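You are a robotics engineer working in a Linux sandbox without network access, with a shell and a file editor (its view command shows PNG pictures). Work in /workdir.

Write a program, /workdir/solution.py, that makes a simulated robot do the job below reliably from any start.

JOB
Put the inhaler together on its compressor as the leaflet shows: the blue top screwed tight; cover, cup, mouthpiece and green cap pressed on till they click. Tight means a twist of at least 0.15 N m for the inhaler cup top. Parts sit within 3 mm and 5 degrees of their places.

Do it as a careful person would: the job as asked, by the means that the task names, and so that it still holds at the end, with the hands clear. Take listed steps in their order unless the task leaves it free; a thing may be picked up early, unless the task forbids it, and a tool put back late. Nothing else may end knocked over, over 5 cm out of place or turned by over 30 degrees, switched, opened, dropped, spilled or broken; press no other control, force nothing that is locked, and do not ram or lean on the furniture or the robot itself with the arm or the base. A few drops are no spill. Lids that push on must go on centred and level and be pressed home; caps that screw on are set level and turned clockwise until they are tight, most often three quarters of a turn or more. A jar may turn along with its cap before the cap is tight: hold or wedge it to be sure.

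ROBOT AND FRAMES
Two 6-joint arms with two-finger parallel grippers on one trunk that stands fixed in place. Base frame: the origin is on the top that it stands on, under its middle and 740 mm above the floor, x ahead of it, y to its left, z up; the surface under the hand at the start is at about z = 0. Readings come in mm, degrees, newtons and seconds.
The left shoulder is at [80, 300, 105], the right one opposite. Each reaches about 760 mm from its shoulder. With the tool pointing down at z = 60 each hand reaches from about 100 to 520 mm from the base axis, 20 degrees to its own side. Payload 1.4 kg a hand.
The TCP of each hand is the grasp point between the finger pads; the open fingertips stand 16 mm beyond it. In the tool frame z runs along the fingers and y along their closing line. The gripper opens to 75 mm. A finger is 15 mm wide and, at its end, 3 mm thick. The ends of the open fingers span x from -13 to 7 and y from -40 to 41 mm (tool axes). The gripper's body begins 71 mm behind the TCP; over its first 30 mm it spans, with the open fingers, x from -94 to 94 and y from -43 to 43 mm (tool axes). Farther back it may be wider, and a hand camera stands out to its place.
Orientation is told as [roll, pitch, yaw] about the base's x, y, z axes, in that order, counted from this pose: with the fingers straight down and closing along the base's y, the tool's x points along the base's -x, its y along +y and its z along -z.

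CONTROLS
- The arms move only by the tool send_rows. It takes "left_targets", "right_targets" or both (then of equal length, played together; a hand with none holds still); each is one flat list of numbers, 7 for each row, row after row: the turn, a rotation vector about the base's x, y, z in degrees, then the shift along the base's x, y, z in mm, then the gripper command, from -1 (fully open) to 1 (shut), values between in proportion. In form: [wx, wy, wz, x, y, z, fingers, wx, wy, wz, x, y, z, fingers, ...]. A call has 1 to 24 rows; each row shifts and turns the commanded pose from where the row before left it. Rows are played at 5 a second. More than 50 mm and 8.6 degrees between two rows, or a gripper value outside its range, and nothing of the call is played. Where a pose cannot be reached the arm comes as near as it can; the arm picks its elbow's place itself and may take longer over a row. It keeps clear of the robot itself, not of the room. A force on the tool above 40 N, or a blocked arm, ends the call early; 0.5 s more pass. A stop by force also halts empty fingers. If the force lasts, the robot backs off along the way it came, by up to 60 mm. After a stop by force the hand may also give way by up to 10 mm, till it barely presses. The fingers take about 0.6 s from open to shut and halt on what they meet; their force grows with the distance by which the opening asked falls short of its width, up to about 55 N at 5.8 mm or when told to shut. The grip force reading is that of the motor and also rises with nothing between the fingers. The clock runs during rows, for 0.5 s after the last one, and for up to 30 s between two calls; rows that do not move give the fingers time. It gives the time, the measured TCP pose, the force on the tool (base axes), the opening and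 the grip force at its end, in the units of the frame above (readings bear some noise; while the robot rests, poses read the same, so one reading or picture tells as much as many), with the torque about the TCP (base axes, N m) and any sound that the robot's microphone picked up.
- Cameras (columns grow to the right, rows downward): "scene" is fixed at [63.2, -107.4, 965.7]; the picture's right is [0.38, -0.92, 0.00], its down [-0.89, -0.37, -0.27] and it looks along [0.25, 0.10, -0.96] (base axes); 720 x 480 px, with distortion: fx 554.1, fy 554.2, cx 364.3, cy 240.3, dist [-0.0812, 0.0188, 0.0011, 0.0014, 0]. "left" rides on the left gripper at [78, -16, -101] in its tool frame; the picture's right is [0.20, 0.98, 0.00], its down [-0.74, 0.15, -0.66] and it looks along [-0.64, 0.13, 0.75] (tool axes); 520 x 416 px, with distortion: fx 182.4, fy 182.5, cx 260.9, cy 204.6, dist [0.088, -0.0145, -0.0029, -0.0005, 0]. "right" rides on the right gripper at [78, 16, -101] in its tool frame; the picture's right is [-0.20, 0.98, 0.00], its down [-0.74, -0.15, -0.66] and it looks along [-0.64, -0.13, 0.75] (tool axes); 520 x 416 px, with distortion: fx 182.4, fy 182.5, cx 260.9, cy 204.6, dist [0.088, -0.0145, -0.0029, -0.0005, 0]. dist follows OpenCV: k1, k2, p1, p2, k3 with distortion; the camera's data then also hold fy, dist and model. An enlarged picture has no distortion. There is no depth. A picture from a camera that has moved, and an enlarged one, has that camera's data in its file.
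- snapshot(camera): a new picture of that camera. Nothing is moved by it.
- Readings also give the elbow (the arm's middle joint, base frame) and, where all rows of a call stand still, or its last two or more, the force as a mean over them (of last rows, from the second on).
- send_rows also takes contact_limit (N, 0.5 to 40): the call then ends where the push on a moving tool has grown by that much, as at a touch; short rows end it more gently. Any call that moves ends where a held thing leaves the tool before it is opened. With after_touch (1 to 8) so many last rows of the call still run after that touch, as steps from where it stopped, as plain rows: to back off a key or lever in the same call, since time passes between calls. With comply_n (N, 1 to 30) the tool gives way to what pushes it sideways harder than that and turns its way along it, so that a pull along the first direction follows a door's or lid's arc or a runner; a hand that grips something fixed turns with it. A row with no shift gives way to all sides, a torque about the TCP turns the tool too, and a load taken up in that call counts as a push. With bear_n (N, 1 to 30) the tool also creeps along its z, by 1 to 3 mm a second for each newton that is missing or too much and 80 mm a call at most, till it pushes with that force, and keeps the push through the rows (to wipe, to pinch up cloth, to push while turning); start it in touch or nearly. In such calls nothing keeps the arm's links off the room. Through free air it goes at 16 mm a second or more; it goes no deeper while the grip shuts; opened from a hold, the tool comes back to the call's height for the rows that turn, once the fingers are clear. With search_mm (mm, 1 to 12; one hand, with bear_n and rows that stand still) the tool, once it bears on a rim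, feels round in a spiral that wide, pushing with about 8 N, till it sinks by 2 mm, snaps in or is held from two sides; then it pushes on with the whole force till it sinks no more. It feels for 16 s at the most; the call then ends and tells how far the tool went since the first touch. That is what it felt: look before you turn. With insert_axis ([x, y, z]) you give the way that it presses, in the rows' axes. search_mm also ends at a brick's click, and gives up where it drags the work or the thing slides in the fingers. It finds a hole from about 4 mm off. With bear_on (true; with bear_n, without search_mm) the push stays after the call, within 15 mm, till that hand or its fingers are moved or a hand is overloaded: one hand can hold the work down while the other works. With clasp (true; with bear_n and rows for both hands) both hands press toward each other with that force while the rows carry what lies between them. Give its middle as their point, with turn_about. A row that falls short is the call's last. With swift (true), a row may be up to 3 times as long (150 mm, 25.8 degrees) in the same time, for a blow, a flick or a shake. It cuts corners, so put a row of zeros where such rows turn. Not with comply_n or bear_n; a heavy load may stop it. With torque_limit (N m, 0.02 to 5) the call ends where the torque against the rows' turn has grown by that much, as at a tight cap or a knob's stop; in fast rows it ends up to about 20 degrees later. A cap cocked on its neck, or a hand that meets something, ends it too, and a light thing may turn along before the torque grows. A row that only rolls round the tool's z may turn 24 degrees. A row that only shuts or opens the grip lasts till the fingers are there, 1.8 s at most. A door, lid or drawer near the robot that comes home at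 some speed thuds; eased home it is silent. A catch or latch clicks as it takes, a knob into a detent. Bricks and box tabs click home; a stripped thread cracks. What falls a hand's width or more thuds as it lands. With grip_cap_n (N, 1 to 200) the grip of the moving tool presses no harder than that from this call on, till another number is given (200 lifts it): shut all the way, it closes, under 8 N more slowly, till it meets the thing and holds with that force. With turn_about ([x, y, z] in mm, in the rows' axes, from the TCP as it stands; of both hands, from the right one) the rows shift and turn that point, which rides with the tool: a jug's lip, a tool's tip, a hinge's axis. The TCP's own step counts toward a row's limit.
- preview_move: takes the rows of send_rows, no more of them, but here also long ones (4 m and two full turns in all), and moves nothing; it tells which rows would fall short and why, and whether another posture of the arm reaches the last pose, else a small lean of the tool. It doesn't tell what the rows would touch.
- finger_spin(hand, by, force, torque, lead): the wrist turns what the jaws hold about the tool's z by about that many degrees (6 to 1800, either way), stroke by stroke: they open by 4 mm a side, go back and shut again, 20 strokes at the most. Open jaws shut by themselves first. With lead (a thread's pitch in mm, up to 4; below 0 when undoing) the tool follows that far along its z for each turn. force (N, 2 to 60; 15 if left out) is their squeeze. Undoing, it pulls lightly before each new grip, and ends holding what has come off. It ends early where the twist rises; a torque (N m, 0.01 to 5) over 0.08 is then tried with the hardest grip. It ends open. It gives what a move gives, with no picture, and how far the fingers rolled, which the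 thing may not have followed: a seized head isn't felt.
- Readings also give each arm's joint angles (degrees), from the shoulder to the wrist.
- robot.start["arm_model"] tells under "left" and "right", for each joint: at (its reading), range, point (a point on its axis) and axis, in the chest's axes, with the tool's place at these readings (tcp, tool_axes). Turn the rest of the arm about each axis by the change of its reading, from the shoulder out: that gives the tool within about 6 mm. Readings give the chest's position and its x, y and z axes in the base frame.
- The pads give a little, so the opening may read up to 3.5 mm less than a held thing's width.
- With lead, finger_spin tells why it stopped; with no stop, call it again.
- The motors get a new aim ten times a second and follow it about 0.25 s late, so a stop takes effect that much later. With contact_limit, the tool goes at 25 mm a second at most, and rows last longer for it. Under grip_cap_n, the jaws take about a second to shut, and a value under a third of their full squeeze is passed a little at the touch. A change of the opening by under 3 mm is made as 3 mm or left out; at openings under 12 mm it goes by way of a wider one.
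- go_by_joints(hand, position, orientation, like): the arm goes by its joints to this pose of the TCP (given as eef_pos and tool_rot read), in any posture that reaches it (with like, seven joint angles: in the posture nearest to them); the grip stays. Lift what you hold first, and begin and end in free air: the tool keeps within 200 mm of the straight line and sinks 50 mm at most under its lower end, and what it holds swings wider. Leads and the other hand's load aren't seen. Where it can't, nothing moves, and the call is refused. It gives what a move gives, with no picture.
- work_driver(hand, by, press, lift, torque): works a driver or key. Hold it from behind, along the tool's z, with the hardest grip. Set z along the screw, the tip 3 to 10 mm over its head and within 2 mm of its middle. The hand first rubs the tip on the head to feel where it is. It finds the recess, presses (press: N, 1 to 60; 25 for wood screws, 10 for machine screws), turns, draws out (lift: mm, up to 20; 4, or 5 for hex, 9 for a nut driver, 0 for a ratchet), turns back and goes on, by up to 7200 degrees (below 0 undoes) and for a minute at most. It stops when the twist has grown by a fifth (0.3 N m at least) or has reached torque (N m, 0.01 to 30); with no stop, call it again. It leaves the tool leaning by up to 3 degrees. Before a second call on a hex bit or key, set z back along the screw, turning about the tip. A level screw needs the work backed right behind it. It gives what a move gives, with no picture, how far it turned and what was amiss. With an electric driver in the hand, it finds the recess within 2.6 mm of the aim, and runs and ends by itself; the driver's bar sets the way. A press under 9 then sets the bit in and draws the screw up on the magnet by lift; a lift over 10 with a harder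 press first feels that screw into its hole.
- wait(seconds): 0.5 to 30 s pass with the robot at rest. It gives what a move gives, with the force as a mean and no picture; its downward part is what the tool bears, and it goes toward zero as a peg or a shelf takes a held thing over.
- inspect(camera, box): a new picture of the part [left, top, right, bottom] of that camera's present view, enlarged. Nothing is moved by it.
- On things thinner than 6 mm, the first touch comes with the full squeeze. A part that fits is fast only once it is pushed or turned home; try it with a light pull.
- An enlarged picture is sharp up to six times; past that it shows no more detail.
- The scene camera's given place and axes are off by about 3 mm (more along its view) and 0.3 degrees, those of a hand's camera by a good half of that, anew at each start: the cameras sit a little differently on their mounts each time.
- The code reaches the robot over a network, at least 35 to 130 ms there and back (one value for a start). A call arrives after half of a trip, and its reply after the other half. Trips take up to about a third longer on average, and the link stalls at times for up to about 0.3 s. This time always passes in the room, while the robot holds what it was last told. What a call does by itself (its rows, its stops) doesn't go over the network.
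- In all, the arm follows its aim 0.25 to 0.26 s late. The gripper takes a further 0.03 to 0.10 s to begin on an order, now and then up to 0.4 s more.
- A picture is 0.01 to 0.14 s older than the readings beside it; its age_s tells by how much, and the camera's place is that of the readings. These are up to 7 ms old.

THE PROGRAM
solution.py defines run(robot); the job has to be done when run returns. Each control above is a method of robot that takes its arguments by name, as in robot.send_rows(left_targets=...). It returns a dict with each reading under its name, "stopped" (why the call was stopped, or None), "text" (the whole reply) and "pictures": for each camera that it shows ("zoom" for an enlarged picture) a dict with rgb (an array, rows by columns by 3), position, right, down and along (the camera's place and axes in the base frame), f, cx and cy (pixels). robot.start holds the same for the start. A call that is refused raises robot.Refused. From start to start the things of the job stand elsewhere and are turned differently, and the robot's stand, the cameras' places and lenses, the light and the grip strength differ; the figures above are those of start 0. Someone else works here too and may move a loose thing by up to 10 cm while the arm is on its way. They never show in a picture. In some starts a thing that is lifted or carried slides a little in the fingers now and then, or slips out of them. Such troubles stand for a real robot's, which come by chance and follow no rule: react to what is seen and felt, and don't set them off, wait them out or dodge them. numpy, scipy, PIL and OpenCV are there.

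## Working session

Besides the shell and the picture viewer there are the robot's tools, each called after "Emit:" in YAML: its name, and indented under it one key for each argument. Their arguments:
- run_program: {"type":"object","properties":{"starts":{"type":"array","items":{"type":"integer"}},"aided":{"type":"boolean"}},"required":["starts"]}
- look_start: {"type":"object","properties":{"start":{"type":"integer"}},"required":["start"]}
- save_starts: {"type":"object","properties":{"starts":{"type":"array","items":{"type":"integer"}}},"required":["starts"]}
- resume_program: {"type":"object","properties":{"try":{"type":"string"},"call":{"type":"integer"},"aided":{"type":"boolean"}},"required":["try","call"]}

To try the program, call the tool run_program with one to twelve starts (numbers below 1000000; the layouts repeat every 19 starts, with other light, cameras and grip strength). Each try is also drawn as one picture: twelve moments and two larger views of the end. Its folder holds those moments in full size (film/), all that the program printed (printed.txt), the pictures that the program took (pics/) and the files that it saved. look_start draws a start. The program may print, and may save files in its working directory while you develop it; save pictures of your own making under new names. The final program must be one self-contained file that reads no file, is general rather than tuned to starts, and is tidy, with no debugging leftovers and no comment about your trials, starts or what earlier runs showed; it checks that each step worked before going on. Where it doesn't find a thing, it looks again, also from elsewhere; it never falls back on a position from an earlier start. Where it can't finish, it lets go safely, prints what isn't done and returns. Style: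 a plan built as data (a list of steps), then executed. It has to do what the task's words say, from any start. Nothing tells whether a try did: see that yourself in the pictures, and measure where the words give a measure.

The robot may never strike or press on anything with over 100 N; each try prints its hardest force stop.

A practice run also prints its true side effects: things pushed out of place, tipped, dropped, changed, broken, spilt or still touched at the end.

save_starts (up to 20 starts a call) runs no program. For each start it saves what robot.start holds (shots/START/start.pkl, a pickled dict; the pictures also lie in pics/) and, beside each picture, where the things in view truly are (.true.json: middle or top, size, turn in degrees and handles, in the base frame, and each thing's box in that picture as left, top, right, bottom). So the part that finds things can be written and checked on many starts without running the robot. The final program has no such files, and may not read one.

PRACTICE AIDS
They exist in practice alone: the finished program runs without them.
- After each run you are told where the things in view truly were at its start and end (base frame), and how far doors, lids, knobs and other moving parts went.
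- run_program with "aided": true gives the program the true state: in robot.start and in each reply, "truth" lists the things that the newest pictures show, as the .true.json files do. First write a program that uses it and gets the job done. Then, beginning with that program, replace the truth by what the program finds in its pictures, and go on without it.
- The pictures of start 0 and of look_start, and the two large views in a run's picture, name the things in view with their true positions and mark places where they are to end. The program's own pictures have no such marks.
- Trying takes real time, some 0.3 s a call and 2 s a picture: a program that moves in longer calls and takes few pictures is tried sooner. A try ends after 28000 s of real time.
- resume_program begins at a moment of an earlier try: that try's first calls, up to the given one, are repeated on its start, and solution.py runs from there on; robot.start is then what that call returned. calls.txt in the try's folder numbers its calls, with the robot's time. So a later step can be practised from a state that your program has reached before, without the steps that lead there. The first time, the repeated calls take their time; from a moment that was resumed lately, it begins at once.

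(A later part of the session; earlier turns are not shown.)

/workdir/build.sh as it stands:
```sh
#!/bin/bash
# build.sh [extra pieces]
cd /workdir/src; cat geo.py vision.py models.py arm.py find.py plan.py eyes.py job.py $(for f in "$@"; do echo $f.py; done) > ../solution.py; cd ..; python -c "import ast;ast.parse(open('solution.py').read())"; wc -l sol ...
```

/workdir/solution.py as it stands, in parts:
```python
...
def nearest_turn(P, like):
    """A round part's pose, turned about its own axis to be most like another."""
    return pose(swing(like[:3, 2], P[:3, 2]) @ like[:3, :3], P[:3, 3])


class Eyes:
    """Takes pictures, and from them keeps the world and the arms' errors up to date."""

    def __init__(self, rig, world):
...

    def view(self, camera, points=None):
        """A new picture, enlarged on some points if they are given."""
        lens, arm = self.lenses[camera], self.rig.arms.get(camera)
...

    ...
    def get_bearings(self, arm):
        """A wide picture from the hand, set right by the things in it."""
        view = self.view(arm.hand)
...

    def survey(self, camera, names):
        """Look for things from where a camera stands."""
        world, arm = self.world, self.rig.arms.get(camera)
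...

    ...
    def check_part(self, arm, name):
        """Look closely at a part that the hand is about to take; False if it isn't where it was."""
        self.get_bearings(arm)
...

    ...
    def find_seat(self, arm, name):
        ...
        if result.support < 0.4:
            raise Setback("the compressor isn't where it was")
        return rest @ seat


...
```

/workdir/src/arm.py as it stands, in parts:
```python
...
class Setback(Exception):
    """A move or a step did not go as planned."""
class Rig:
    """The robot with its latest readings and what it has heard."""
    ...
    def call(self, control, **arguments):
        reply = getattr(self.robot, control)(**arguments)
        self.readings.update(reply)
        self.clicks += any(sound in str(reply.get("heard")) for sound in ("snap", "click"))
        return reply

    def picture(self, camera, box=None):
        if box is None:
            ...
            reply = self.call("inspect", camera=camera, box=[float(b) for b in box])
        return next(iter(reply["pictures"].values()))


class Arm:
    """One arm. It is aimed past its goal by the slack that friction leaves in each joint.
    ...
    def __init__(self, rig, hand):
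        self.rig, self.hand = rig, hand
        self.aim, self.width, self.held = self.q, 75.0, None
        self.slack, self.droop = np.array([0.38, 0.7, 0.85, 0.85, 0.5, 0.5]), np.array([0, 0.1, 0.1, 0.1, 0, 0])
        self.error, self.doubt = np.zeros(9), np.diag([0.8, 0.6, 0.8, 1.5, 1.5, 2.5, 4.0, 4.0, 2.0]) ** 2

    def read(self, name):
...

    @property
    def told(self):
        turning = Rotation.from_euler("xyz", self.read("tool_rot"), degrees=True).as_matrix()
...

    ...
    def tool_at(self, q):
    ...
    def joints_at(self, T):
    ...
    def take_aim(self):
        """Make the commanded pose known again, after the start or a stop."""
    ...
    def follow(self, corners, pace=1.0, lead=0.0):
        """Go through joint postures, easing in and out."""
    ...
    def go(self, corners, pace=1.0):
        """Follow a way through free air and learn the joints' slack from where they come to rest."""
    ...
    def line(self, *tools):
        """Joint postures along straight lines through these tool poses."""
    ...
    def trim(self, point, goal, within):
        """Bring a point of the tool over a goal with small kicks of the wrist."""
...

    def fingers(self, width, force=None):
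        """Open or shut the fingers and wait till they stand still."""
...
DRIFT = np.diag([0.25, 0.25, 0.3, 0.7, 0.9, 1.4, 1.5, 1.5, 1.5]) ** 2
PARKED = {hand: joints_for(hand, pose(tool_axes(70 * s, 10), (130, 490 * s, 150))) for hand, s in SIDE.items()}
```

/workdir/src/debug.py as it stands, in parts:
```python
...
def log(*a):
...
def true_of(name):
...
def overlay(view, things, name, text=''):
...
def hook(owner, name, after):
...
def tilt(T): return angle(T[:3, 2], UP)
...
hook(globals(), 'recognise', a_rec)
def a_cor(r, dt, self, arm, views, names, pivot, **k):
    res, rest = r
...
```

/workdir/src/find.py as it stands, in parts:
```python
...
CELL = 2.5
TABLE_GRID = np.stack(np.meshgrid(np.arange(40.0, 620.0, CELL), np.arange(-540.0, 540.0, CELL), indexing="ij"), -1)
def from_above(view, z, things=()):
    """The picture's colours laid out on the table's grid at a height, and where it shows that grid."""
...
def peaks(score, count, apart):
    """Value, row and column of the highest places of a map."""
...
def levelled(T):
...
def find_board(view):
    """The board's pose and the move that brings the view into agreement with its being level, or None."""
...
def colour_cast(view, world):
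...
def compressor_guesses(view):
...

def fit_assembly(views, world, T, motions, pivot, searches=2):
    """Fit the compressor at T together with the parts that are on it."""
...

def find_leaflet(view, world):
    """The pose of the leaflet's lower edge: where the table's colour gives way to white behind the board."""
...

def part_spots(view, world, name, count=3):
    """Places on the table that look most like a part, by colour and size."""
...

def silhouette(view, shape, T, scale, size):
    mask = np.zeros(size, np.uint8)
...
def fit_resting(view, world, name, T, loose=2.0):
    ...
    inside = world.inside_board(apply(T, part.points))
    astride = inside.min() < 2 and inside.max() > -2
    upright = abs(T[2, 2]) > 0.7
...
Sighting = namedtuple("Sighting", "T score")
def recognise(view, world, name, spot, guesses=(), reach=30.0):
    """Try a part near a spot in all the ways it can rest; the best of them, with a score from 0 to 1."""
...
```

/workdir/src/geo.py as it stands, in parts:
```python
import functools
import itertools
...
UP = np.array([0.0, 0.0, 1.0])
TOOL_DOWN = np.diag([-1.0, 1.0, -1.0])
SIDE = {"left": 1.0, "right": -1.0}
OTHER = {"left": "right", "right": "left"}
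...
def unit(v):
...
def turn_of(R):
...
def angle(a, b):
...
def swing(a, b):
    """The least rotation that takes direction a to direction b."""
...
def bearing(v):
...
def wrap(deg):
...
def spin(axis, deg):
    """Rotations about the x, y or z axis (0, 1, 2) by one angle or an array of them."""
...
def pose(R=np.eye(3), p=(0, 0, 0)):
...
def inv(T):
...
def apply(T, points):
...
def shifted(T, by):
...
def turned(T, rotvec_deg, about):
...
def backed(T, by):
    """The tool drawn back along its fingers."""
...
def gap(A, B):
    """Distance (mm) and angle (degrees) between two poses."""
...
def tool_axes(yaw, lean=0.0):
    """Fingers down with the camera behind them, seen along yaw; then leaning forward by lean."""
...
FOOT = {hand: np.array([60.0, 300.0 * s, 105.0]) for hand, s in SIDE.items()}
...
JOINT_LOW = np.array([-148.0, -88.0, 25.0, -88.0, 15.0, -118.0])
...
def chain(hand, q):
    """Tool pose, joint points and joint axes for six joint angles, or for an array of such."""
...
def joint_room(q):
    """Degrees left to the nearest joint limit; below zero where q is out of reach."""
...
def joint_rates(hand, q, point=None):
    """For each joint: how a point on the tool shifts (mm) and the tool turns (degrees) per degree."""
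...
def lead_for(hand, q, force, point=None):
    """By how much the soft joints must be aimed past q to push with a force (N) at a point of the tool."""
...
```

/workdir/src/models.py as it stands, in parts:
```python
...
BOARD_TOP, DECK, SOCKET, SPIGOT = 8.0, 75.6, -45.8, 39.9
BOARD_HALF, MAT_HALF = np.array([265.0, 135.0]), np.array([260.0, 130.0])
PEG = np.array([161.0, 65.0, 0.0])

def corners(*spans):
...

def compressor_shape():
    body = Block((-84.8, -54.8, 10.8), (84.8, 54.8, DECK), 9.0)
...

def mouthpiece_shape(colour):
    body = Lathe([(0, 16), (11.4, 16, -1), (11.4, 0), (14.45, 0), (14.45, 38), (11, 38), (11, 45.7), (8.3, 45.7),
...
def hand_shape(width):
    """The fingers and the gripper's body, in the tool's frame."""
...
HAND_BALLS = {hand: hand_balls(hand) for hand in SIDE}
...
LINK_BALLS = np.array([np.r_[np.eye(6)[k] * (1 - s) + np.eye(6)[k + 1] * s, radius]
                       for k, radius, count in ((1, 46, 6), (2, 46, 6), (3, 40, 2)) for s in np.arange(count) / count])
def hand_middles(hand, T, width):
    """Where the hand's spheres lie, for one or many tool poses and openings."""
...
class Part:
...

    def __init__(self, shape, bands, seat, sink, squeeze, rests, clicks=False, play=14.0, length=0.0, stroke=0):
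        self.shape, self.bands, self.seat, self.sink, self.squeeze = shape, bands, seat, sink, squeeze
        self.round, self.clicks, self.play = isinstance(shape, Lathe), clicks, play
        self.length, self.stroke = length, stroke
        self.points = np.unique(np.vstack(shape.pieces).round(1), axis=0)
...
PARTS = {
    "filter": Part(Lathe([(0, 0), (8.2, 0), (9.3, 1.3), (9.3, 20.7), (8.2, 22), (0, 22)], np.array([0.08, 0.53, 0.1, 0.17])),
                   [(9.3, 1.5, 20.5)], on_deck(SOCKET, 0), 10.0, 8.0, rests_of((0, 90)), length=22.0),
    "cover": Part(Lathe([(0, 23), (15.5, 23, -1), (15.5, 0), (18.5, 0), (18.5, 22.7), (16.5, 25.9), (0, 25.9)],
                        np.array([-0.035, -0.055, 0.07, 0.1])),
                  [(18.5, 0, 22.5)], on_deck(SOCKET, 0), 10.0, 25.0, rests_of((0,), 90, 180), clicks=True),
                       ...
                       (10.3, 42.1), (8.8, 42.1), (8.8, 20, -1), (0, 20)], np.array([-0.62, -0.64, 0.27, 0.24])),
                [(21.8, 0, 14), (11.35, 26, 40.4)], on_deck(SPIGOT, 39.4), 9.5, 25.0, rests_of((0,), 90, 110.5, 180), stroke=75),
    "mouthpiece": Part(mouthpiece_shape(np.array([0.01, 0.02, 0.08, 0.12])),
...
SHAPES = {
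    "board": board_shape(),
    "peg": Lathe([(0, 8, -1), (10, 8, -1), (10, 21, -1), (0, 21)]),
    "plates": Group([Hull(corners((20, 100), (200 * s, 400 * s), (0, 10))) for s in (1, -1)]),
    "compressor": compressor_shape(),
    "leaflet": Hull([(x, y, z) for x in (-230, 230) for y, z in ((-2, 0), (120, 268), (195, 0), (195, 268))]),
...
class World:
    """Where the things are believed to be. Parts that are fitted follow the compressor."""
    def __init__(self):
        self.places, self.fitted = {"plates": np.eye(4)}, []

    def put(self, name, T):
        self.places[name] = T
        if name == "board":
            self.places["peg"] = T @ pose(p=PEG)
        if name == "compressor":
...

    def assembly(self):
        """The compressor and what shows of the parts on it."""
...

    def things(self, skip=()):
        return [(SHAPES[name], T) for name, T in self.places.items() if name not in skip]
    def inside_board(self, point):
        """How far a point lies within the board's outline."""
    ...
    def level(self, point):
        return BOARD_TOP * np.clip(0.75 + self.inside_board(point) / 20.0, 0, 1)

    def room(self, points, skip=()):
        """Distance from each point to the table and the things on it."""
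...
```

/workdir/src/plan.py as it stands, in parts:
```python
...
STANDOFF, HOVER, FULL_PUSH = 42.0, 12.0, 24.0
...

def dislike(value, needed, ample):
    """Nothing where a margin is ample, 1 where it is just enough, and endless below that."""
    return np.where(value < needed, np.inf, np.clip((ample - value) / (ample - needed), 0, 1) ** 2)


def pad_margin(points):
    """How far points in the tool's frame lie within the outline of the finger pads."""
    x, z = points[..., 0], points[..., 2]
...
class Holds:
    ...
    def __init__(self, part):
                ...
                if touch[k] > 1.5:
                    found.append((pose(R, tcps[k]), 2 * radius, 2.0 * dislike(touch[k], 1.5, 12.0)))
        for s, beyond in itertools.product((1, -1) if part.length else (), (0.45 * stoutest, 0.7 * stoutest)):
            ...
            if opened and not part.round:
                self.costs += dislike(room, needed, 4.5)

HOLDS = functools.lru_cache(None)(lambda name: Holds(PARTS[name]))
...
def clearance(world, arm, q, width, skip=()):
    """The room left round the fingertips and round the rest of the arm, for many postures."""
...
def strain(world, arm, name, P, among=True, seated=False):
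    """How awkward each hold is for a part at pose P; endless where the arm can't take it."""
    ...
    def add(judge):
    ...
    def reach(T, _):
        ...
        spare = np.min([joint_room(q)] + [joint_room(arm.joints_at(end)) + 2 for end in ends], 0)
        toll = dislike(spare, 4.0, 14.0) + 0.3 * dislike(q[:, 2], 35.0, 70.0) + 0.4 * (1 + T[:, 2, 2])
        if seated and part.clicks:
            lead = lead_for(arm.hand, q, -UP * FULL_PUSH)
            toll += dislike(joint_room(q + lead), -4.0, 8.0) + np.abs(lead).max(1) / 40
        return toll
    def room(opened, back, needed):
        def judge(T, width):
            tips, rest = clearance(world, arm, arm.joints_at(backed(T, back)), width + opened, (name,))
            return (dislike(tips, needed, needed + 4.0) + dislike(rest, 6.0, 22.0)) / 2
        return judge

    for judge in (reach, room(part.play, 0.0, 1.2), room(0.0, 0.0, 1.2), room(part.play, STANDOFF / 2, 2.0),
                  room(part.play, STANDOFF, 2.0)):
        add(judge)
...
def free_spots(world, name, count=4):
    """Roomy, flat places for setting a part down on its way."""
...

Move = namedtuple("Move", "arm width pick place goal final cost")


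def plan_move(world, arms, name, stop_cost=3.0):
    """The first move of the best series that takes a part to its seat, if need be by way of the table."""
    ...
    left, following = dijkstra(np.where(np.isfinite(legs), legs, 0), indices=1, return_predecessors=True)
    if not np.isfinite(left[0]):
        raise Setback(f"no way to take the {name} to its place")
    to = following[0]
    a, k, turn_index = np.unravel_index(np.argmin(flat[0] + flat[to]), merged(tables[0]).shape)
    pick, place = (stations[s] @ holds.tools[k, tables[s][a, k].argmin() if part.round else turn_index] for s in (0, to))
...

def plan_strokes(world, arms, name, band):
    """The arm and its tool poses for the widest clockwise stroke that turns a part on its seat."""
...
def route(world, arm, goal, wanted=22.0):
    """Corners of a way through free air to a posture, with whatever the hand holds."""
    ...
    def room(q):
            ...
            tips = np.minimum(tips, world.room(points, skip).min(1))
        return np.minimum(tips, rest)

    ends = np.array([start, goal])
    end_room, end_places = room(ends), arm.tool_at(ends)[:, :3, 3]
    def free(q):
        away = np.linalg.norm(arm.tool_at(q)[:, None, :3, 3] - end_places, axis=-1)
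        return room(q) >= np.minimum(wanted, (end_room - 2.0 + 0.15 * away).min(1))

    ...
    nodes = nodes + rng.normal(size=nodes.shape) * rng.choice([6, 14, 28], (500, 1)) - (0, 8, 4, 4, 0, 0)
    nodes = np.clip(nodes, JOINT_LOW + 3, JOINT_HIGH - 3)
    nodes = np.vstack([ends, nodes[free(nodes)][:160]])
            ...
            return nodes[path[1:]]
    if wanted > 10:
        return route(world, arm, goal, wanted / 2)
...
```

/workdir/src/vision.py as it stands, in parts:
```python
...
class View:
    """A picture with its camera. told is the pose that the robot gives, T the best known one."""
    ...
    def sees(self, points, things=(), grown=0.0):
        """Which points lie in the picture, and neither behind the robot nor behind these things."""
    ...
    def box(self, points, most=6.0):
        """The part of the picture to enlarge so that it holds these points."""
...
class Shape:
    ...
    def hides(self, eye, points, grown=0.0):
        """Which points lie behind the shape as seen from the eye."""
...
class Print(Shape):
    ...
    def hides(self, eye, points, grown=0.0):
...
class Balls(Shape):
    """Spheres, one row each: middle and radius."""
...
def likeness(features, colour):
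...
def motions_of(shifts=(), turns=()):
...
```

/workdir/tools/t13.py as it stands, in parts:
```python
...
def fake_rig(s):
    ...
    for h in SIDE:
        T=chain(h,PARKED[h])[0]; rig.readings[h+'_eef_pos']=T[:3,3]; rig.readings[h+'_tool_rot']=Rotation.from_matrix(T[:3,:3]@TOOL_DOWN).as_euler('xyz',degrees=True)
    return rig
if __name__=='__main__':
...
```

```bash
cd /workdir && python - <<'E'
p='src/plan.py'; s=open(p).read()
old=s[s.index("def dislike"):s.index("def pad_margin")]
new='''def dislike(value, needed, ample):
    """Nothing where a margin is ample, rising steeply to where it is just enough, and endless below that."""
    lack = np.clip((ample - value) / (ample - needed), 0, 1)
    return np.where(value < needed, np.inf, lack ** 2 + 3 * lack ** 8)


'''
s=s.replace(old,new)
s=s.replace("2.0 * dislike(touch[k], 1.5, 12.0)","1.5 * dislike(touch[k], 0.5, 12.0)").replace("dislike(room, needed, 4.5)","dislike(room, needed - 1, 4.5)")
s=s.replace("dislike(spare, 4.0, 14.0) + 0.3 * dislike(q[:, 2], 35.0, 70.0)","dislike(spare, 2.5, 14.0) + 0.3 * dislike(q[:, 2], 30.0, 70.0)")
s=s.replace("dislike(joint_room(q + lead), -4.0, 8.0)","dislike(joint_room(q + lead), -6.0, 8.0)")
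s=s.replace("(dislike(tips, needed, needed + 4.0) + dislike(rest, 6.0, 22.0)) / 2","(dislike(tips, needed, needed + 6.0) + dislike(rest, 2.5, 24.0)) / 2")
s=s.replace("room(part.play, 0.0, 1.2), room(0.0, 0.0, 1.2), room(part.play, STANDOFF / 2, 2.0),\n                  room(part.play, STANDOFF, 2.0))","room(part.play, 0.0, -0.5), room(0.0, 0.0, -0.5), room(part.play, STANDOFF / 2, 1.5),\n                  room(part.play, STANDOFF, 1.5))")
old=s[s.index("Move = namedtuple"):s.index("def plan_strokes")]
new='''Move = namedtuple("Move", "arm hold width pick place goal final cost")


def plan_move(world, arms, name, stop_cost=3.0):
    """The first move of the best series that takes a part to its seat, if need be by way of the table."""
    part, holds = PARTS[name], HOLDS(name)

    def strains(P, **options):
        return np.array([strain(world, arm, name, P, **options) for arm in arms])

    def merged(cost):
        return cost.min(-1, keepdims=True) if part.round else cost

    holder = next((a for a, arm in enumerate(arms) if arm.held), None)
    if holder is None:
        stations, tables = [world.places[name]], [strains(world.places[name])]
    else:
        stations, tables = [arms[holder].tool @ arms[holder].held.grip], [np.full((len(arms), *holds.costs.shape), np.inf)]
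        tables[0][holder][arms[holder].held.hold] = 0.0
    stations.append(world.seat(name))
    tables.append(strains(stations[1], seated=True))
    direct = (merged(tables[0]) + merged(tables[1])).min()
    if direct > tables[0].min() + tables[1].min() + stop_cost or not np.isfinite(direct):
        among = np.isfinite(merged(tables[0]).min(0)) | np.isfinite(merged(tables[1]).min(0))
        for spot, (R, height, steady) in itertools.product(free_spots(world, name), part.rests):
            for yaw in range(0, 360 * bool(steady), 360 if part.round and R[2, 2] > 0.99 else 45):
                P = pose(spin(2, yaw) @ R, spot + UP * height)
                stations.append(shifted(P, (spot - apply(P, part.shape.centre)) * (1, 1, 0)))
                tables.append(strains(stations[-1], among=among))
    flat = np.array([merged(table).ravel() for table in tables])
    legs = np.array([(row + flat).min(1) for row in flat]) + stop_cost
    left, following = dijkstra(np.where(np.isfinite(legs), legs, 0), indices=1, return_predecessors=True)
    if not np.isfinite(left[0]):
        raise Setback(f"no way to take the {name} to its place")
    to = following[0]
    a, k, both = np.unravel_index(np.argmin(flat[0] + flat[to]), merged(tables[0]).shape)
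    first, last = (tables[s][a, k].argmin() if part.round else both for s in (0, to))
    pick, place = stations[0] @ holds.tools[k, first], stations[to] @ holds.tools[k, last]
    return Move(arms[a], (k, first), holds.widths[k], pick, place, place @ inv(pick) @ stations[0], to == 1, left[0])


'''
s=s.replace(old,new)
s=s.replace('''        return np.minimum(tips, rest)

''','''        return np.min([tips, rest, arm.tool_at(q)[:, 2, 3] - 75], 0)

''')
s=s.replace("(end_room - 2.0 + 0.15 * away).min(1))","(end_room - 3.0 + wanted / 60 * np.maximum(away - 8, 0)).min(1))")
s=s.replace('''    nodes = np.clip(nodes, JOINT_LOW + 3''','''    nodes = np.vstack([arm.joints_at(shifted(arm.tool_at(ends), UP * rise)) for rise in (30, 60, 100)] + [nodes])
    nodes = np.clip(nodes, JOINT_LOW + 3''')
s=s.replace("    if wanted > 10:","    if wanted > 5:")
open(p,'w').write(s)

p='src/models.py'; s=open(p).read()
s=s.replace('''        return BOARD_TOP * np.clip(0.75 + self.inside_board(point) / 20.0, 0, 1)''','''        """The height of what lies under a point."""
        return DECK if point[2] > DECK else BOARD_TOP * np.clip(0.75 + self.inside_board(point) / 20.0, 0, 1)''')
open(p,'w').write(s)

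p='src/find.py'; s=open(p).read()
old=s[s.index("def fit_assembly"):s.index("def find_leaflet")]
new='''def assembly_items(views, world, T):
    """What to fit for the compressor at T with the parts that are on it."""
    members = [("compressor", T, 1.0)] + [(name, T @ PARTS[name].seat, 0.2 if SHAPES[name].clear else 0.6)
                                          for name in world.fitted if name not in ("filter", "cone")]
    return [(view, SHAPES[name], P, weight) for view in views for name, P, weight in members]


'''
s=s.replace(old,new)
old=s[s.index("def part_spots"):s.index("def silhouette")]
new='''def part_spots(view, world, name, height=20.0, count=3):
    """Places on the table, or on the compressor, that look most like a part by colour and size."""
    part = PARTS[name]
    colours, seen = from_above(view, height, world.things(skip=("board", "peg", name)))
    if height > DECK:
        seen *= world.room(np.dstack([TABLE_GRID, 0 * seen + DECK - 3]), skip=(name,)) < 8
    alike = np.float32(likeness(colours, part.shape.colour) * seen)
    size = min(band[0] for band in part.bands) / CELL
    near, far = (cv2.GaussianBlur(alike, (0, 0), size * k) for k in (0.6, 3.0))
    return [np.array([*TABLE_GRID[i, j], height]) for value, i, j in peaks(near - far, count, 16) if value > 0.12]


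'''
s=s.replace(old,new)
s=s.replace("astride = inside.min() < 2 and inside.max() > -2","astride = inside.min() < 2 and inside.max() > -2 or middle[2] > DECK")
open(p,'w').write(s)
p='src/models.py'; s=open(p).read()
old=s[s.index("    def assembly(self):"):s.index("    def things(self")]
s=s.replace(old,"")
open(p,'w').write(s)
E
cat > src/eyes.py <<'E'


# ---------------------------------------------------------------- looking

FOUND = 0.45
FINDING_ORDER = ("cone", "cap", "top", "filter", "mouthpiece", "cover", "cup")
WORK_AREA = corners(range(125, 500, 25), range(-425, 426, 25), (20, 70))


def robot_screen(hand, q, width=75.0):
    T, joints, _ = chain(hand, q)
    middles = np.vstack([hand_middles(hand, T, width), LINK_BALLS[:, :6] @ joints, FOOT[hand], FOOT[hand] - 60 * UP])
    return Balls(np.column_stack([middles, np.r_[HAND_BALLS[hand][:, 3], LINK_BALLS[:, 6], 50, 45]])), np.eye(4)


def around(point, reach):
    return point + corners(*[(-reach, reach)] * 3)


def nearest_turn(P, like):
    """A round part's pose, turned about its own axis to be most like another."""
    return pose(swing(like[:3, 2], P[:3, 2]) @ like[:3, :3], P[:3, 3])


class Eyes:
    """Takes pictures, and from them keeps the world and the arms' errors up to date."""

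    def __init__(self, rig, world):
        self.rig, self.world = rig, world
        self.lenses = {camera: View(pic) for camera, pic in rig.robot.start["pictures"].items()}
        self.casts = {camera: np.zeros(3, np.float32) for camera in self.lenses}
        self.mounts = {hand: inv(arm.told) @ self.lenses[hand].told for hand, arm in rig.arms.items()}

    def view(self, camera, points=None):
        """A new picture, enlarged on some points if they are given."""
        lens = self.place(camera, self.lenses[camera])
        view = View(self.rig.picture(camera, None if points is None else lens.box(points)), self.casts[camera])
        if camera in SIDE:
            self.rig.arms[camera].told = view.told @ inv(self.mounts[camera])
        return self.place(camera, view)

    def place(self, camera, view):
        """Give a view its best known pose, and the parts of the robot that stand before it."""
        arms = self.rig.arms
        view.T = arms[camera].tool @ self.mounts[camera] if camera in arms else self.lenses[camera].T
        view.screens = [(hand_shape(arm.read("opening")), arm.tool) for arm in arms.values()]
        view.screens += [robot_screen(hand, arm.q, arm.read("opening")) for hand, arm in arms.items() if hand != camera]
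        return view

    def obstacles(self, skip=()):
        """What may hide an edge: the things that stand about, and those in the hands."""
        held = [(SHAPES[arm.held.name], arm.tool @ arm.held.grip) for arm in self.rig.arms.values()
                if arm.held and arm.held.name not in skip]
        return self.world.things(skip=(*skip, "board", "leaflet", "plates")) + held

    def balance(self, camera, view):
        cast = colour_cast(view, self.world)
        self.casts[camera] = self.casts[camera] + cast
        view.features -= cast

    def correct(self, arm, items, others, pivot, noise, sign=-1.0):
        """Learn an arm's error from things that its camera sees (sign -1), or that it holds (sign 1)."""
        rates = np.vstack([joint_rates(arm.hand, arm.q, pivot), np.eye(3, 6)]).T
        sight = np.r_[unit(pivot - items[0][0].eye), 0, 0, 0]
        noise = np.diag(np.repeat(noise, 3)) ** 2 + np.outer(sight, sight) * (0.005 * math.dist(pivot, items[0][0].eye)) ** 2
        spread = rates @ arm.doubt @ rates.T + noise
        sizes, ways = np.linalg.eigh(spread)
        result = fit(items, (ways * np.sqrt(sizes)).T, pivot, others, searches=3)
        if result.support < 0.4 or result.count < 25:
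            return False
        gain = arm.doubt @ rates.T @ np.linalg.inv(spread)
        arm.error = arm.error + sign * gain @ np.r_[apply(result.move, pivot) - pivot, turn_of(result.move[:3, :3])]
        arm.doubt = arm.doubt - gain @ (spread - result.spread) @ gain.T
        return True

    def get_bearings(self, arm):
        """A wide picture from the hand, set right by the things in it."""
        world, view = self.world, self.view(arm.hand)
        loose = [name for name in ("board", *PARTS) if name in world.places and name not in (*world.fitted, "cup")]
        items = [(view, SHAPES[name], world.places[name], 1.0 if name == "board" else 0.5) for name in loose]
        items += assembly_items([view], world, world.places["compressor"]) if "compressor" in world.places else []
        others = self.obstacles(skip=(*loose, "compressor", *world.fitted))
        for _ in range(2):
            if self.correct(arm, items, others, apply(arm.tool, (0, 0, STANDOFF)), (1.2, 0.3)):
                break
            arm.doubt = arm.doubt + 3 * DRIFT
        self.balance(arm.hand, self.place(arm.hand, view))
        return view

    def sight_assembly(self, arm, name, points):
        """Set an arm right by the compressor, with a close picture of some points. Gives that picture."""
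        world = self.world
        views = [self.get_bearings(arm), self.view(arm.hand, points())]
        if arm.held:
            self.check_grip(arm, views[1])
        items = assembly_items(views, world, world.places["compressor"])
        pivot = world.seat(name)[:3, 3] + UP * PARTS[name].sink
        if not self.correct(arm, items, self.obstacles(skip=("compressor", *world.fitted)), pivot, (0.2, 0.2)):
            world.doubted.add("compressor")
            raise Setback("the compressor isn't where it was")
        return self.place(arm.hand, views[1])

    def overview(self, points):
        """The scene camera's picture of the compressor and some points, set right by the compressor; or None."""
        T = self.world.places["compressor"]
        view = self.view("scene", np.vstack([apply(T, corners((-88, 88), (-58, 58), [DECK])), points]))
        result = fit(assembly_items([view], self.world, T), motions_of(np.diag([2, 2, 0.3]), [UP]), T[:3, 3],
                     self.obstacles(skip=("compressor", *self.world.fitted)))
        view.T = inv(result.move) @ view.T
        return view if result.support > 0.55 and result.count > 40 else None

    def sight_seat(self, arm, name):
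        """Bring the known places of a held part and of its seat into agreement with the pictures."""
        def held():
            return apply(arm.tool @ arm.held.grip, PARTS[name].points)

        self.sight_assembly(arm, name, lambda: np.vstack([held(), around(self.world.seat(name)[:3, 3], 18)]))
        view = self.overview(held())
        if view and view.sees(held()).mean() > 0.5:
            T = arm.tool @ arm.held.grip
            self.correct(arm, [(view, SHAPES[name], T, 1.0)], self.obstacles(skip=(name,)), T[:3, 3], (0.6, 0.8), 1.0)

    def check_grip(self, arm, view=None):
        """See how the part sits between the fingers."""
        name, part = arm.held.name, PARTS[arm.held.name]
        arm.check_hold()
        view = view or self.view(arm.hand, apply(arm.tool @ arm.held.grip, part.points * 1.3))
        tool = arm.tool
        T, (x, y, z) = tool @ arm.held.grip, tool[:3, :3].T
        turns = [x * 1.2, y * 6.0, z * 1.2] + ([] if part.round else [T[:3, 2] * 4.0])
        result = fit([(view, part.shape, T, 1.0)], motions_of([x * 2.5, y * 1.2, z * 2.5], turns), tool[:3, 3],
                     self.obstacles(skip=(name,)))
        if result.support > 0.3:
            arm.held = arm.held._replace(grip=inv(tool) @ result.move @ T)

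    def check_part(self, arm, name):
        """Look closely at a part that the hand is about to take; False if it isn't where it was."""
        self.get_bearings(arm)
        part, T = PARTS[name], self.world.places[name]
        spot = apply(T, part.shape.centre)
        sighting = recognise(self.view(arm.hand, around(spot, part.shape.radius)), self.world, name, spot, [T], 20.0)
        if sighting.score < FOUND:
            del self.world.places[name]
            return False
        self.world.put(name, nearest_turn(sighting.T, T) if part.round else sighting.T)
        return True

    def find_on_seat(self, view, name):
        """Look for a part on its seat or just above it."""
        part, seat, best = PARTS[name], self.world.seat(name), Sighting(None, 0.3)
        motions = motions_of(np.diag([1.2, 1.2, 2.5]), list(np.eye(3)[:2] * 3.0) + ([] if part.round else [UP * 4.0]))
        for rise in np.arange(0, part.sink + 1, 5.0):
            T = shifted(seat, UP * rise)
            result = fit([(view, part.shape, T, 1.0)], motions, T[:3, 3], self.obstacles(skip=(name,)))
            score = result.support * min(1.0, result.count / 20) - 0.003 * rise
            best = max(best, Sighting(result.move @ T, score), key=lambda s: s.score)
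        return best

    def check_seat(self, arm, name):
        """Look how a part that has been let go sits on the compressor."""
        points = apply(self.world.seat(name), PARTS[name].points)
        view = self.sight_assembly(arm, name, lambda: np.vstack([points - UP * 12, points + UP * 12]))
        sighting = self.find_on_seat(view, name)
        if sighting.T is None:
            self.world.places.pop(name, None)
            raise Setback(f"the {name} isn't on its seat")
        self.world.put(name, sighting.T)

    def survey(self, camera, names):
        """Look for things from where a camera stands."""
        world, arm = self.world, self.rig.arms.get(camera)
        wide = self.get_bearings(arm) if arm and "board" in world.places else self.view(camera)
        if "board" not in world.places:
            found = find_board(wide)
            if not found:
                return
            world.put("board", found[0])
            self.lenses[camera].T = wide.T = found[1] @ wide.T
            self.balance(camera, wide)
        if "compressor" in names:
            self.find_compressor(camera, wide)
        if "compressor" in world.places:
            if "leaflet" not in world.places:
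                world.put("leaflet", find_leaflet(wide, world))
            for name in [name for name in FINDING_ORDER if name in names]:
                self.find_part(camera, wide, name)

    def find_compressor(self, camera, wide):
        guesses = compressor_guesses(wide) + [T for name, T in self.world.places.items() if name == "compressor"]
        view = self.view(camera, apply(guesses[0], corners((-110, 110), (-80, 80), (0, 90))))
        fits = [fit(assembly_items([view], self.world, T), motions_of(np.diag([4, 4, 0.5]), [UP * 3]), T[:3, 3])
                for T in guesses]
        most = max(result.count for result in fits) + 1
        score, k = max((result.support * min(1.0, 0.3 + result.count / most), k) for k, result in enumerate(fits))
        T = levelled(fits[k].move @ guesses[k])
        if score > 0.5 and view.sees(apply(T, corners((SOCKET, SPIGOT), (-10, 10), [DECK + 5]))).all():
            self.world.put("compressor", T)

    def find_part(self, camera, wide, name):
        world, best = self.world, Sighting(None, FOUND)
        for height in (20.0, DECK + 12) if name in world.handled else (20.0,):
            for spot in part_spots(wide, world, name, height):
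                if best.score < 0.58:
                    best = max(best, recognise(self.view(camera, around(spot, 42)), world, name, spot), key=lambda s: s.score)
        if name in world.handled and best.score < 0.58:
            view = self.view(camera, around(world.seat(name)[:3, 3] + UP * 20, 42))
            best = max(best, self.find_on_seat(view, name), key=lambda s: s.score)
        if best.T is not None:
            world.put(name, best.T)
E
cat > src/job.py <<'E'


# ---------------------------------------------------------------- the steps

Held = namedtuple("Held", "name grip width hold")
LOOKOUTS = ((70, 12, (290, 340, 140)), (0, 15, (290, 290, 150)), (-35, 20, (260, 170, 160)), (-80, 25, (320, 170, 170)))
TRIES, TIGHT = 6, 0.3


class Job:
    def __init__(self, robot):
        self.rig, self.world = Rig(robot), World()
        self.eyes, self.arms = Eyes(self.rig, self.world), list(self.rig.arms.values())
        self.fastened = set()

    # moving about and searching

    def parkings(self, arm):
        """The posture out of the way that hides least from the scene camera, and one that shows the rest."""
        postures = [np.r_[swivel, PARKED[arm.hand][1:]] for swivel in range(-110, 1, 5)]
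        eye = self.eyes.lenses["scene"].eye
        hidden = np.array([robot_screen(arm.hand, q)[0].hides(eye, WORK_AREA) for q in postures])
        best = np.argmin(hidden.mean(1) + [abs(q[0] + 70) / 8000 for q in postures])
        return postures[best], postures[np.argmin((hidden * (0.1 + hidden[best])).sum(1))]

    def travel(self, arm, goal):
        arm.go(route(self.world, arm, goal), pace=1.1 if arm.held else 1.4)

    def park(self, arm, choice=0):
        goal = self.parkings(arm)[choice]
        if np.abs(arm.q - goal).max() > 5:
            self.travel(arm, goal)

    def get_ready(self):
        for arm in self.arms:
            arm.take_aim()
            arm.go([arm.joints_at(shifted(arm.tool, (-60, 0, 20))), self.parkings(arm)[0]], pace=1.4)

    def vantages(self):
        """Cameras to look from, each brought into place as it is asked for."""
        for choice in (0, 1):
            for arm in self.arms:
                self.park(arm, choice)
            yield "scene"
        for arm in self.arms:
            s = SIDE[arm.hand]
            for yaw, lean, (x, y, z) in LOOKOUTS:
                q = arm.joints_at(pose(tool_axes(yaw * s, lean), (x, y * s, z)))
                if np.min(clearance(self.world, arm, q[None], arm.width)) > 20:
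                    self.travel(arm, q)
                    yield arm.hand
            self.park(arm)

    def search(self, *names):
        def missing():
            return [name for name in names if name not in self.world.places or name in self.world.doubted]

        if missing():
            for camera in self.vantages():
                self.eyes.survey(camera, missing())
                if not missing():
                    return
            raise Setback("not found: " + ", ".join(missing()))

    # handling a part

    def reach_for(self, arm, tool, width):
        self.park(self.rig.arms[OTHER[arm.hand]])
        arm.width = min(75.0, width)
        self.travel(arm, arm.joints_at(backed(tool, STANDOFF)))

    def take(self, name):
        """Pick a part up in a way that brings it nearer to its seat."""
        part, world = PARTS[name], self.world
        for _ in range(4):
            self.search(name)
            move, was = plan_move(world, self.arms, name), world.places[name]
            arm = move.arm
            self.reach_for(arm, move.pick, move.width + part.play + 12)
            if self.eyes.check_part(arm, name) and np.all(np.less(gap(was, world.places[name]), (10, 10))):
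                break
        else:
            raise Setback(f"the {name} keeps eluding the hand")
        pick = world.places[name] @ inv(was) @ move.pick
        arm.width = move.width + part.play
        arm.go(arm.line(backed(pick, STANDOFF * 0.6), pick), pace=0.6)
        arm.trim(np.zeros(3), pick[:3, 3], 0.8)
        grip = pose((inv(move.pick) @ was)[:3, :3], (inv(arm.tool) @ world.places.pop(name))[:3, 3])
        world.handled.add(name)
        arm.held = Held(name, grip, move.width, move.hold)
        arm.fingers(0.0, part.squeeze)
        arm.check_hold()
        arm.go(arm.line(shifted(arm.tool, UP * 25)), pace=0.7)
        self.eyes.check_grip(arm)
        return move

    def let_go(self, arm):
        """Open the fingers and draw the hand back."""
        held, arm.held = arm.held, None
        self.world.put(held.name, arm.tool @ held.grip)
        arm.fingers(held.width + PARTS[held.name].play)
        arm.go(arm.line(backed(arm.tool, STANDOFF)), pace=0.7)

    def set_down(self, arm, goal):
        self.travel(arm, arm.joints_at(shifted(goal @ inv(arm.held.grip), UP * 25)))
        self.eyes.get_bearings(arm)
        self.eyes.check_grip(arm)
        arm.follow(arm.line(shifted(goal @ inv(arm.held.grip), -UP * 1.5)), pace=0.4)
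        self.let_go(arm)

    def bring(self, name):
        """Take a part, by way of the table if need be, and hold it high over its seat."""
        for _ in range(4):
            move = plan_move(self.world, self.arms, name) if any(arm.held for arm in self.arms) else self.take(name)
            if move.final:
                self.travel(move.arm, move.arm.joints_at(
                    shifted(move.goal @ inv(move.arm.held.grip), UP * (PARTS[name].sink + HOVER))))
                return move.arm, move.goal
            self.set_down(move.arm, move.goal)
        raise Setback(f"no good hold on the {name}")

    def line_up(self, arm, goal):
        """Hold the part just over a place on the compressor. Gives the tool's pose that brings it there."""
        name, part = arm.held.name, PARTS[arm.held.name]
        for height in (5.0, 3.5, 3.0, 3.0, 3.0):
            self.eyes.sight_seat(arm, name)
            tool, held = goal @ inv(arm.held.grip), arm.tool @ arm.held.grip
            miss = held[:3, 3] - goal[:3, 3]
            if np.linalg.norm(miss[:2]) < 0.7 and miss[2] < part.sink + 7 and gap(held, goal)[1] < 1.6:
                break
            arm.go(arm.line(shifted(tool, UP * (part.sink + height))), pace=0.5)
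            arm.trim(arm.held.grip[:3, 3], goal[:3, 3], 0.4)
        return tool

    def insert(self, name):
        """Bring a part and lower it onto what takes it. Where it lands on a rim, lift it and try a little aside."""
        part = PARTS[name]
        arm, goal = self.bring(name)
        ahead = unit((goal[:3, 3] - apply(arm.tool, self.eyes.mounts[arm.hand][:3, 3])) * (1, 1, 0))
        for aside in np.array([(0, 0), (0, 0), (1, 0), (-1, 0), (0, 1), (0, -1)]) @ [ahead, np.cross(UP, ahead)] * 1.5:
            tool = self.line_up(arm, shifted(goal, aside))
            arm.follow(arm.line(shifted(tool, UP * part.rise * 0.3)), pace=0.3)
            if (arm.tool @ arm.held.grip)[2, 3] - goal[2, 3] < part.rise + 3.0:
                return arm, tool
            arm.follow(arm.line(shifted(tool, UP * (part.sink + 4))), pace=0.5)
        raise Setback(f"the {name} doesn't go onto its seat")

    # the three ways to fit a part

    def set_in(self, name):
        arm, _ = self.insert(name)
        self.fastened.add(name)
        self.let_go(arm)
        self.eyes.check_seat(arm, name)

    def press_on(self, name):
        heard = self.rig.clicks
        arm, tool = self.insert(name)
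        eased, lead = arm.aim, lead_for(arm.hand, arm.joints_at(tool), -UP, apply(tool, arm.held.grip[:3, 3]))
        try:
            for force in range(6, 31, 3):
                if self.rig.clicks == heard:
                    arm.play(np.linspace(arm.aim, eased + lead * force, 4)[[1, 2, 3, 3]])
            arm.play(np.linspace(arm.aim, eased, 6)[[1, 2, 3, 4, 5, 5]])
        finally:
            if self.rig.clicks > heard:
                self.fastened.add(name)
                self.let_go(arm)
        if arm.held:
            raise Setback(f"the {name} doesn't click")
        self.eyes.check_seat(arm, name)

    def stroke(self, arm, first, axis, sweep, push=0.0):
        """Turn the tool clockwise about an upright axis. Gives the twist that it meets at the end."""
        way = arm.joints_at(np.array([turned(first, -UP * a, axis) for a in np.arange(0, sweep + 1, 7.5)]))
        way = way[:np.argmax(np.r_[joint_room(way) < 1, True])]
        if len(way) > 1:
            arm.follow(way[1:], pace=1.2, lead=lead_for(arm.hand, way[-1], -UP * push))
        twist = arm.read("ft_torque") + np.cross(arm.tool[:3, 3] - axis, arm.read("contact_force")) / 1000
        return twist[2], way

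    def screw_on(self, name):
        """Start the thread, then turn stroke by stroke. The light grip slips before anything else can give."""
        part, world = PARTS[name], self.world
        seat = world.seat(name)
        if not self.sits(name, part.rise + 3):
            arm, tool = self.insert(name)
            try:
                self.stroke(arm, shifted(tool, UP * part.rise * 0.3), seat[:3, 3], part.stroke, push=2.0)
            finally:
                self.let_go(arm)
            self.eyes.check_seat(arm, name)
        for squeeze in (11.0, 11.0, 16.0, 22.0):
            if not self.sits(name, part.rise + 3):
                raise Setback(f"the {name} sits askew")
            rise = max(0.0, world.places[name][2, 3] - seat[2, 3])
            arm, first, sweep = plan_strokes(world, self.arms, name, part.bands[0])
            width = 2 * part.bands[0][0] + part.play
            self.reach_for(arm, shifted(first, UP * rise), width + 6)
            self.eyes.check_seat(arm, name)
            arm.width = width
            arm.go(arm.line(shifted(first, UP * rise)), pace=0.7)
            for _ in range(int(rise / PITCH * 360 / sweep) + 2):
                arm.fingers(0.0, squeeze)
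                rise = max(0.0, rise - PITCH * sweep / 360)
                twist, way = self.stroke(arm, shifted(first, UP * rise), seat[:3, 3], sweep)
                arm.fingers(width)
                if twist > TIGHT:
                    break
                arm.go(way[-2::-1], pace=1.5)
            arm.go(arm.line(backed(arm.tool, STANDOFF)), pace=0.7)
            self.eyes.check_seat(arm, name)
            if twist > TIGHT and self.sits(name):
                self.fastened.add(name)
                return

    # checking and trying again

    def sits(self, name, high=2.8):
        """Whether a part was last seen on its seat, and no higher than this."""
        if name not in self.world.places:
            return False
        T, seat = self.world.places[name], self.world.seat(name)
        off = T[:3, 3] - seat[:3, 3]
        return np.linalg.norm(off[:2]) < 3 and off[2] < high and angle(T[:3, 2], UP) < 7

    def recover(self, name):
        """Get the hands clear after a setback; a part that is still held stays in the hand."""
        for arm in self.arms:
            with contextlib.suppress(Setback):
                if arm.held:
                    arm.check_hold()
            with contextlib.suppress(Setback):
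                if not arm.held:
                    arm.fingers(max(arm.width, arm.read("opening") + 10, 30))
                if np.min(clearance(self.world, arm, arm.q[None], arm.width)) < 25:
                    arm.go(arm.line(shifted(arm.tool, UP * 30) if arm.held else backed(arm.tool, 30)), pace=0.6)

    def carry_out(self, name, action):
        """One step of the plan: do it, check it, and try again after a setback."""
        for _ in range(TRIES):
            try:
                self.search("compressor", *([] if any(arm.held for arm in self.arms) else [name]))
                if not (self.sits(name) and (name in self.fastened or action is Job.set_in)):
                    self.fastened.discard(name)
                    action(self, name)
                    if not (self.sits(name) and name in self.fastened):
                        raise Setback(f"the {name} isn't home")
                self.world.fitted.append(name)
                self.world.put(name, self.world.seat(name))
                return
            except Setback as setback:
                print(f"{name}: {setback}; trying again")
                self.recover(name)
        raise Setback(f"the {name} could not be fitted")

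    def stand_down(self):
        """Put away what is still held and get both hands clear."""
        for arm in self.arms:
            with contextlib.suppress(Setback):
                if arm.held:
                    move = plan_move(self.world, self.arms, arm.held.name, set_aside=True)
                    self.set_down(arm, move.goal)
            with contextlib.suppress(Setback):
                self.park(arm)


PLAN = [
    ("filter", Job.set_in),
    ("cover", Job.press_on),
    ("cup", Job.press_on),
    ("cone", Job.set_in),
    ("top", Job.screw_on),
    ("mouthpiece", Job.press_on),
    ("cap", Job.press_on),
]


def run(robot):
    job = Job(robot)
    try:
        job.get_ready()
        with contextlib.suppress(Setback):
            job.search("compressor", *PARTS)
        for name, action in PLAN:
            job.carry_out(name, action)
    except Setback as setback:
        print(f"Stopped: {setback}.")
    job.stand_down()
    left = [name for name, _ in PLAN if name not in job.world.fitted]
    print("Not fitted: " + ", ".join(left) if left else "The inhaler is put together.")
E
python - <<'E'
p='/workdir/src/geo.py'; s=open(p).read()
s=s.replace("import functools","import contextlib\nimport functools"); open(p,'w').write(s)
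p='/workdir/src/models.py'; s=open(p).read()
s=s.replace('''self.places, self.fitted = {"plates": np.eye(4)}, []''','''self.places, self.fitted, self.handled, self.doubted = {"plates": np.eye(4)}, [], set(), set()''')
s=s.replace('''        self.places[name] = T
''','''        self.places[name] = T
        self.doubted.discard(name)
''')
s=s.replace("length=0.0, stroke=0):","length=0.0, stroke=0, rise=1.0):").replace("self.length, self.stroke = length, stroke","self.length, self.stroke, self.rise = length, stroke, rise").replace("stroke=75)","stroke=75, rise=9.0)")
s=s.replace("PEG = np.array","PITCH = 3.0\nPEG = np.array")
open(p,'w').write(s)
p='/workdir/src/arm.py'; s=open(p).read()
old=s[s.index("    @property\n    def told(self):"):s.index("    @property\n    def q(self):")]
new='''    def update(self):
        turning = Rotation.from_euler("xyz", self.read("tool_rot"), degrees=True).as_matrix()
        self.told = pose(turning @ TOOL_DOWN, self.read("eef_pos"))

'''
s=s.replace(old,new)
s=s.replace("        self.rig, self.hand = rig, hand\n","        self.rig, self.hand = rig, hand\n        self.update()\n")
s=s.replace('''        self.readings.update(reply)
''','''        self.readings.update(reply)
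        for hand, arm in self.arms.items():
            if f"{hand}_eef_pos" in reply:
                arm.update()
''')
s=s.replace('''    def fingers(self''','''    def check_hold(self):
        """Make sure by the fingers' opening that the part is still between them."""
        held = self.held
        if not -4.5 < self.read("opening") - held.width < 2.5:
            self.held = None
            raise Setback(f"the {held.name} isn't in the hand")

    def fingers(self''')
open(p,'w').write(s)
p='/workdir/src/plan.py'; s=open(p).read()
s=s.replace("def plan_move(world, arms, name, stop_cost=3.0):","def plan_move(world, arms, name, set_aside=False, stop_cost=3.0):")
s=s.replace("    if direct > tables[0].min()","    if set_aside or direct > tables[0].min()")
s=s.replace('''    if not np.isfinite(left[0]):
        raise Setback(f"no way to take the {name} to its place")
    to = following[0]
''','''    to = 2 + np.argmin(np.r_[legs[0, 2:], np.inf]) if set_aside else following[0]
    if not 0 < to < len(stations) or not np.isfinite(legs[0, to]):
        raise Setback(f"no way to take the {name} to its place")
''')
open(p,'w').write(s)
p='/workdir/tools/t13.py'; s=open(p).read()
s=s.replace("as_euler('xyz',degrees=True)\n","as_euler('xyz',degrees=True); rig.arms[h].update()\n"); open(p,'w').write(s)

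p='/workdir/src/debug.py'; s=open(p).read()
s=s[:s.index("def a_cor(")]+'''_fit = fit
def fit(items, *a, **k):
    r = _fit(items, *a, **k); STATE['fit'] = (r, items); return r
def fit_pics(tag):
    r, items = STATE['fit']; views = []
    for it in items:
        if not any(it[0] is v for v in views): views.append(it[0])
    return ' '.join(overlay(v, [(s, r.move @ T) for w, s, T, _ in items if w is v], tag, f'{r.support:.2f}') for v in views)
def a_cor(ok, dt, self, arm, items, others, pivot, noise, sign=-1):
    res = STATE['fit'][0]; tag = 'above' if sign > 0 else 'wide' if noise[0] > 1 else 'close'
    log(' ', tag, arm.hand[0], 'ok' if ok else 'FAIL', f'sup {res.support:.2f} n {res.count:.0f}', apply(res.move, pivot) - pivot, turn_of(res.move[:3, :3]), 'err', arm.error, fit_pics(tag))
hook(Eyes, 'correct', a_cor)
def a_grip(r, dt, self, arm, view=None):
    res, items = STATE['fit']; T = items[0][2]; R = arm.tool[:3, :3]
    log('  grip', arm.held.name, f'sup {res.support:.2f} n {res.count:.0f}', (apply(res.move, T[:3, 3]) - T[:3, 3]) @ R, turn_of(res.move[:3, :3]) @ R, 'op', arm.read('opening'), arm.read('finger_force'), fit_pics('grip') if view is None or res.support < .4 else '')
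hook(Eyes, 'check_grip', a_grip)
def a_plan(m, dt, world, arms, name, **k):
    G = HOLDS(name).tools[m.hold[0], 0]
    log('plan', name, m.arm.hand, 'final' if m.final else f'via {m.goal[:3,3]} tilt {tilt(m.goal):.0f}', f'cost {m.cost:.1f} w {m.width} alpha {math.degrees(math.atan2(G[0,2], -G[2,2])):.0f} h {G[2,3]:.0f} q', m.arm.joints_at(m.pick).round().astype(int), m.arm.joints_at(m.place).round().astype(int), f'{dt:.1f}s')
hook(globals(), 'plan_move', a_plan)
hook(globals(), 'route', lambda r, dt, *a, **k: log(' route', len(r), f'{dt:.1f}s') if dt > 2 else None)
def a_seat(_, dt, self, arm, name):
    h = arm.tool @ arm.held.grip; seat = self.world.seat(name)
    log('seat', name, 'miss', h[:3, 3] - seat[:3, 3], f'tilt {angle(h[:3,2], seat[:3,2]):.1f}', f'yaw {wrap(bearing(h[:3,0]) - bearing(seat[:3,0])):.1f}' if name == 'mouthpiece' else '', true_of(name) or '')
hook(Eyes, 'sight_seat', a_seat)
def a_onseat(r, dt, self, view, name):
    seat = self.world.seat(name)
    if r.T is None: return log('onseat', name, 'none', overlay(view, [(SHAPES[name], seat)], 'onseat'), true_of(name) or '')
    log('onseat', name, f'{r.score:.2f}', r.T[:3, 3] - seat[:3, 3], f'tilt {tilt(r.T):.1f} yaw {wrap(bearing(r.T[:3,0]) - bearing(seat[:3,0])):.1f}', overlay(view, [(SHAPES[name], r.T)], 'onseat', f'{r.score:.2f}'), true_of(name) or '')
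hook(Eyes, 'find_on_seat', a_onseat)
hook(Eyes, 'find_compressor', lambda r, dt, self, *a: log('compressor', *((self.world.places['compressor'][:3, 3], round(bearing(self.world.places['compressor'][:3, 0]), 1), overlay(STATE['view'], [(SHAPES['compressor'], self.world.places['compressor'])], 'comp')) if 'compressor' in self.world.places else ('none',)), true_of('compressor') or ''))
_si = Setback.__init__
def si(self, msg): _si(self, msg); log('SETBACK', msg, *([STATE['text'][:900].replace(chr(10), ' | ')] if 'short' in msg or 'stopped' in msg else []))
Setback.__init__ = si
hook(Job, 'stroke', lambda r, dt, self, arm, first, axis, sweep, **k: log('stroke', f'{7.5 * (len(r[1]) - 1)} twist {r[0]:.2f}', 'off', arm.tool[:3, 3] - arm.tool_at(r[1][-1])[:3, 3], 'F', np.array(arm.read('contact_force')), 'op', arm.read('opening'), arm.read('finger_force')))
_play = Arm.play
def play(self, aims, *a, **k):
    _play(self, aims, *a, **k)
    import sys
    if sys._getframe(1).f_code.co_name == 'press_on' or sys._getframe(2).f_code.co_name == 'insert':
        h = self.tool @ self.held.grip
        log('  push', sys._getframe(1).f_locals.get('force', '-'), h[:3, 3] - STATE['job'].world.seat(self.held.name)[:3, 3], 'F', np.array(self.read('contact_force')), 'op', self.read('opening'))
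Arm.play = play
hook(Job, '__init__', lambda r, dt, self, robot: STATE.update(job=self))
_co = Job.carry_out
def co(self, name, action):
    if name == 'filter': pickle.dump(self.world.places, open('world.pkl', 'wb'))
    _co(self, name, action); log('DONE', name, f'real {time.time() - T0:.0f}')
Job.carry_out = co
_run = run
_print = print
def print(*a, **k):
    if 'file' in k: _print(*a, **k)
    elif 'trying again' in str(a[0]): log(*a)
    else: log(*a); _print(*a)
def run(robot):
    try: _run(robot)
    except Exception: log(traceback.format_exc()); _print('CRASH', traceback.format_exc()[-150:])
'''
open(p,'w').write(s)
E
./build.sh debug; python tools/t15.py mou 1 2 3 4 ; python tools/t15.py all 7
```

```text
1975 solution.py
1 mouth r final c8.5 w22 a80 h48 -12 4 129 32 68 55 | 14 -38 150 -11 58 -6 5s
2 mouth l final c6.5 w29 a50 h10 51 6 126 22 123 62 | -6 3 117 46 41 108 0s
3 mouth r via t90 c10.6 w46 a90 h23 -2 30 87 61 97 65 | 65 43 66 69 86 -70 4s
3 mouth r final c5.5 w29 a60 h10 61 25 98 27 94 16 | 0 6 121 54 30 90 0s
4 mouth l via t90 c9.7 w29 a70 h10 36 44 66 55 75 -66 | 65 43 68 52 101 18 4s
4 mouth r final c5.9 w29 a60 h10 47 15 111 66 120 92 | 26 17 108 38 32 110 0s
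7 filte l final c10.5 w19 a60 h24 19 7 136 66 82 14 | 38 -14 142 -7 101 6 1s
7 cover l final c3.3 w37 a10 h24 58 -27 147 52 103 57 | 24 19 90 68 80 103 1s
7 cup r final c4.1 w38 a70 h17 49 22 106 60 72 65 | 59 10 126 -14 140 26 1s
7 cone l final c3.8 w12 a30 h49 -9 11 119 63 63 63 | 59 26 79 68 119 -104 1s
7 top r final c3.2 w23 a30 h43 9 2 121 27 87 -5 | 39 23 71 62 71 -36 3s
7 mouth r via t90 c8.8 w29 a110 h4 56 9 123 53 110 -87 | 72 19 110 64 106 -62 6s
7 mouth r final c5.7 w29 a60 h10 44 -5 133 43 60 -91 | 20 31 87 60 30 92 0s
7 cap l via t0 c10.0 w29 a20 h19 -50 -4 141 61 81 23 | 73 10 122 52 109 -77 3s
7 cap l final c5.1 w29 a40 h18 61 -18 149 13 109 24 | 51 21 67 66 122 48 2s
```

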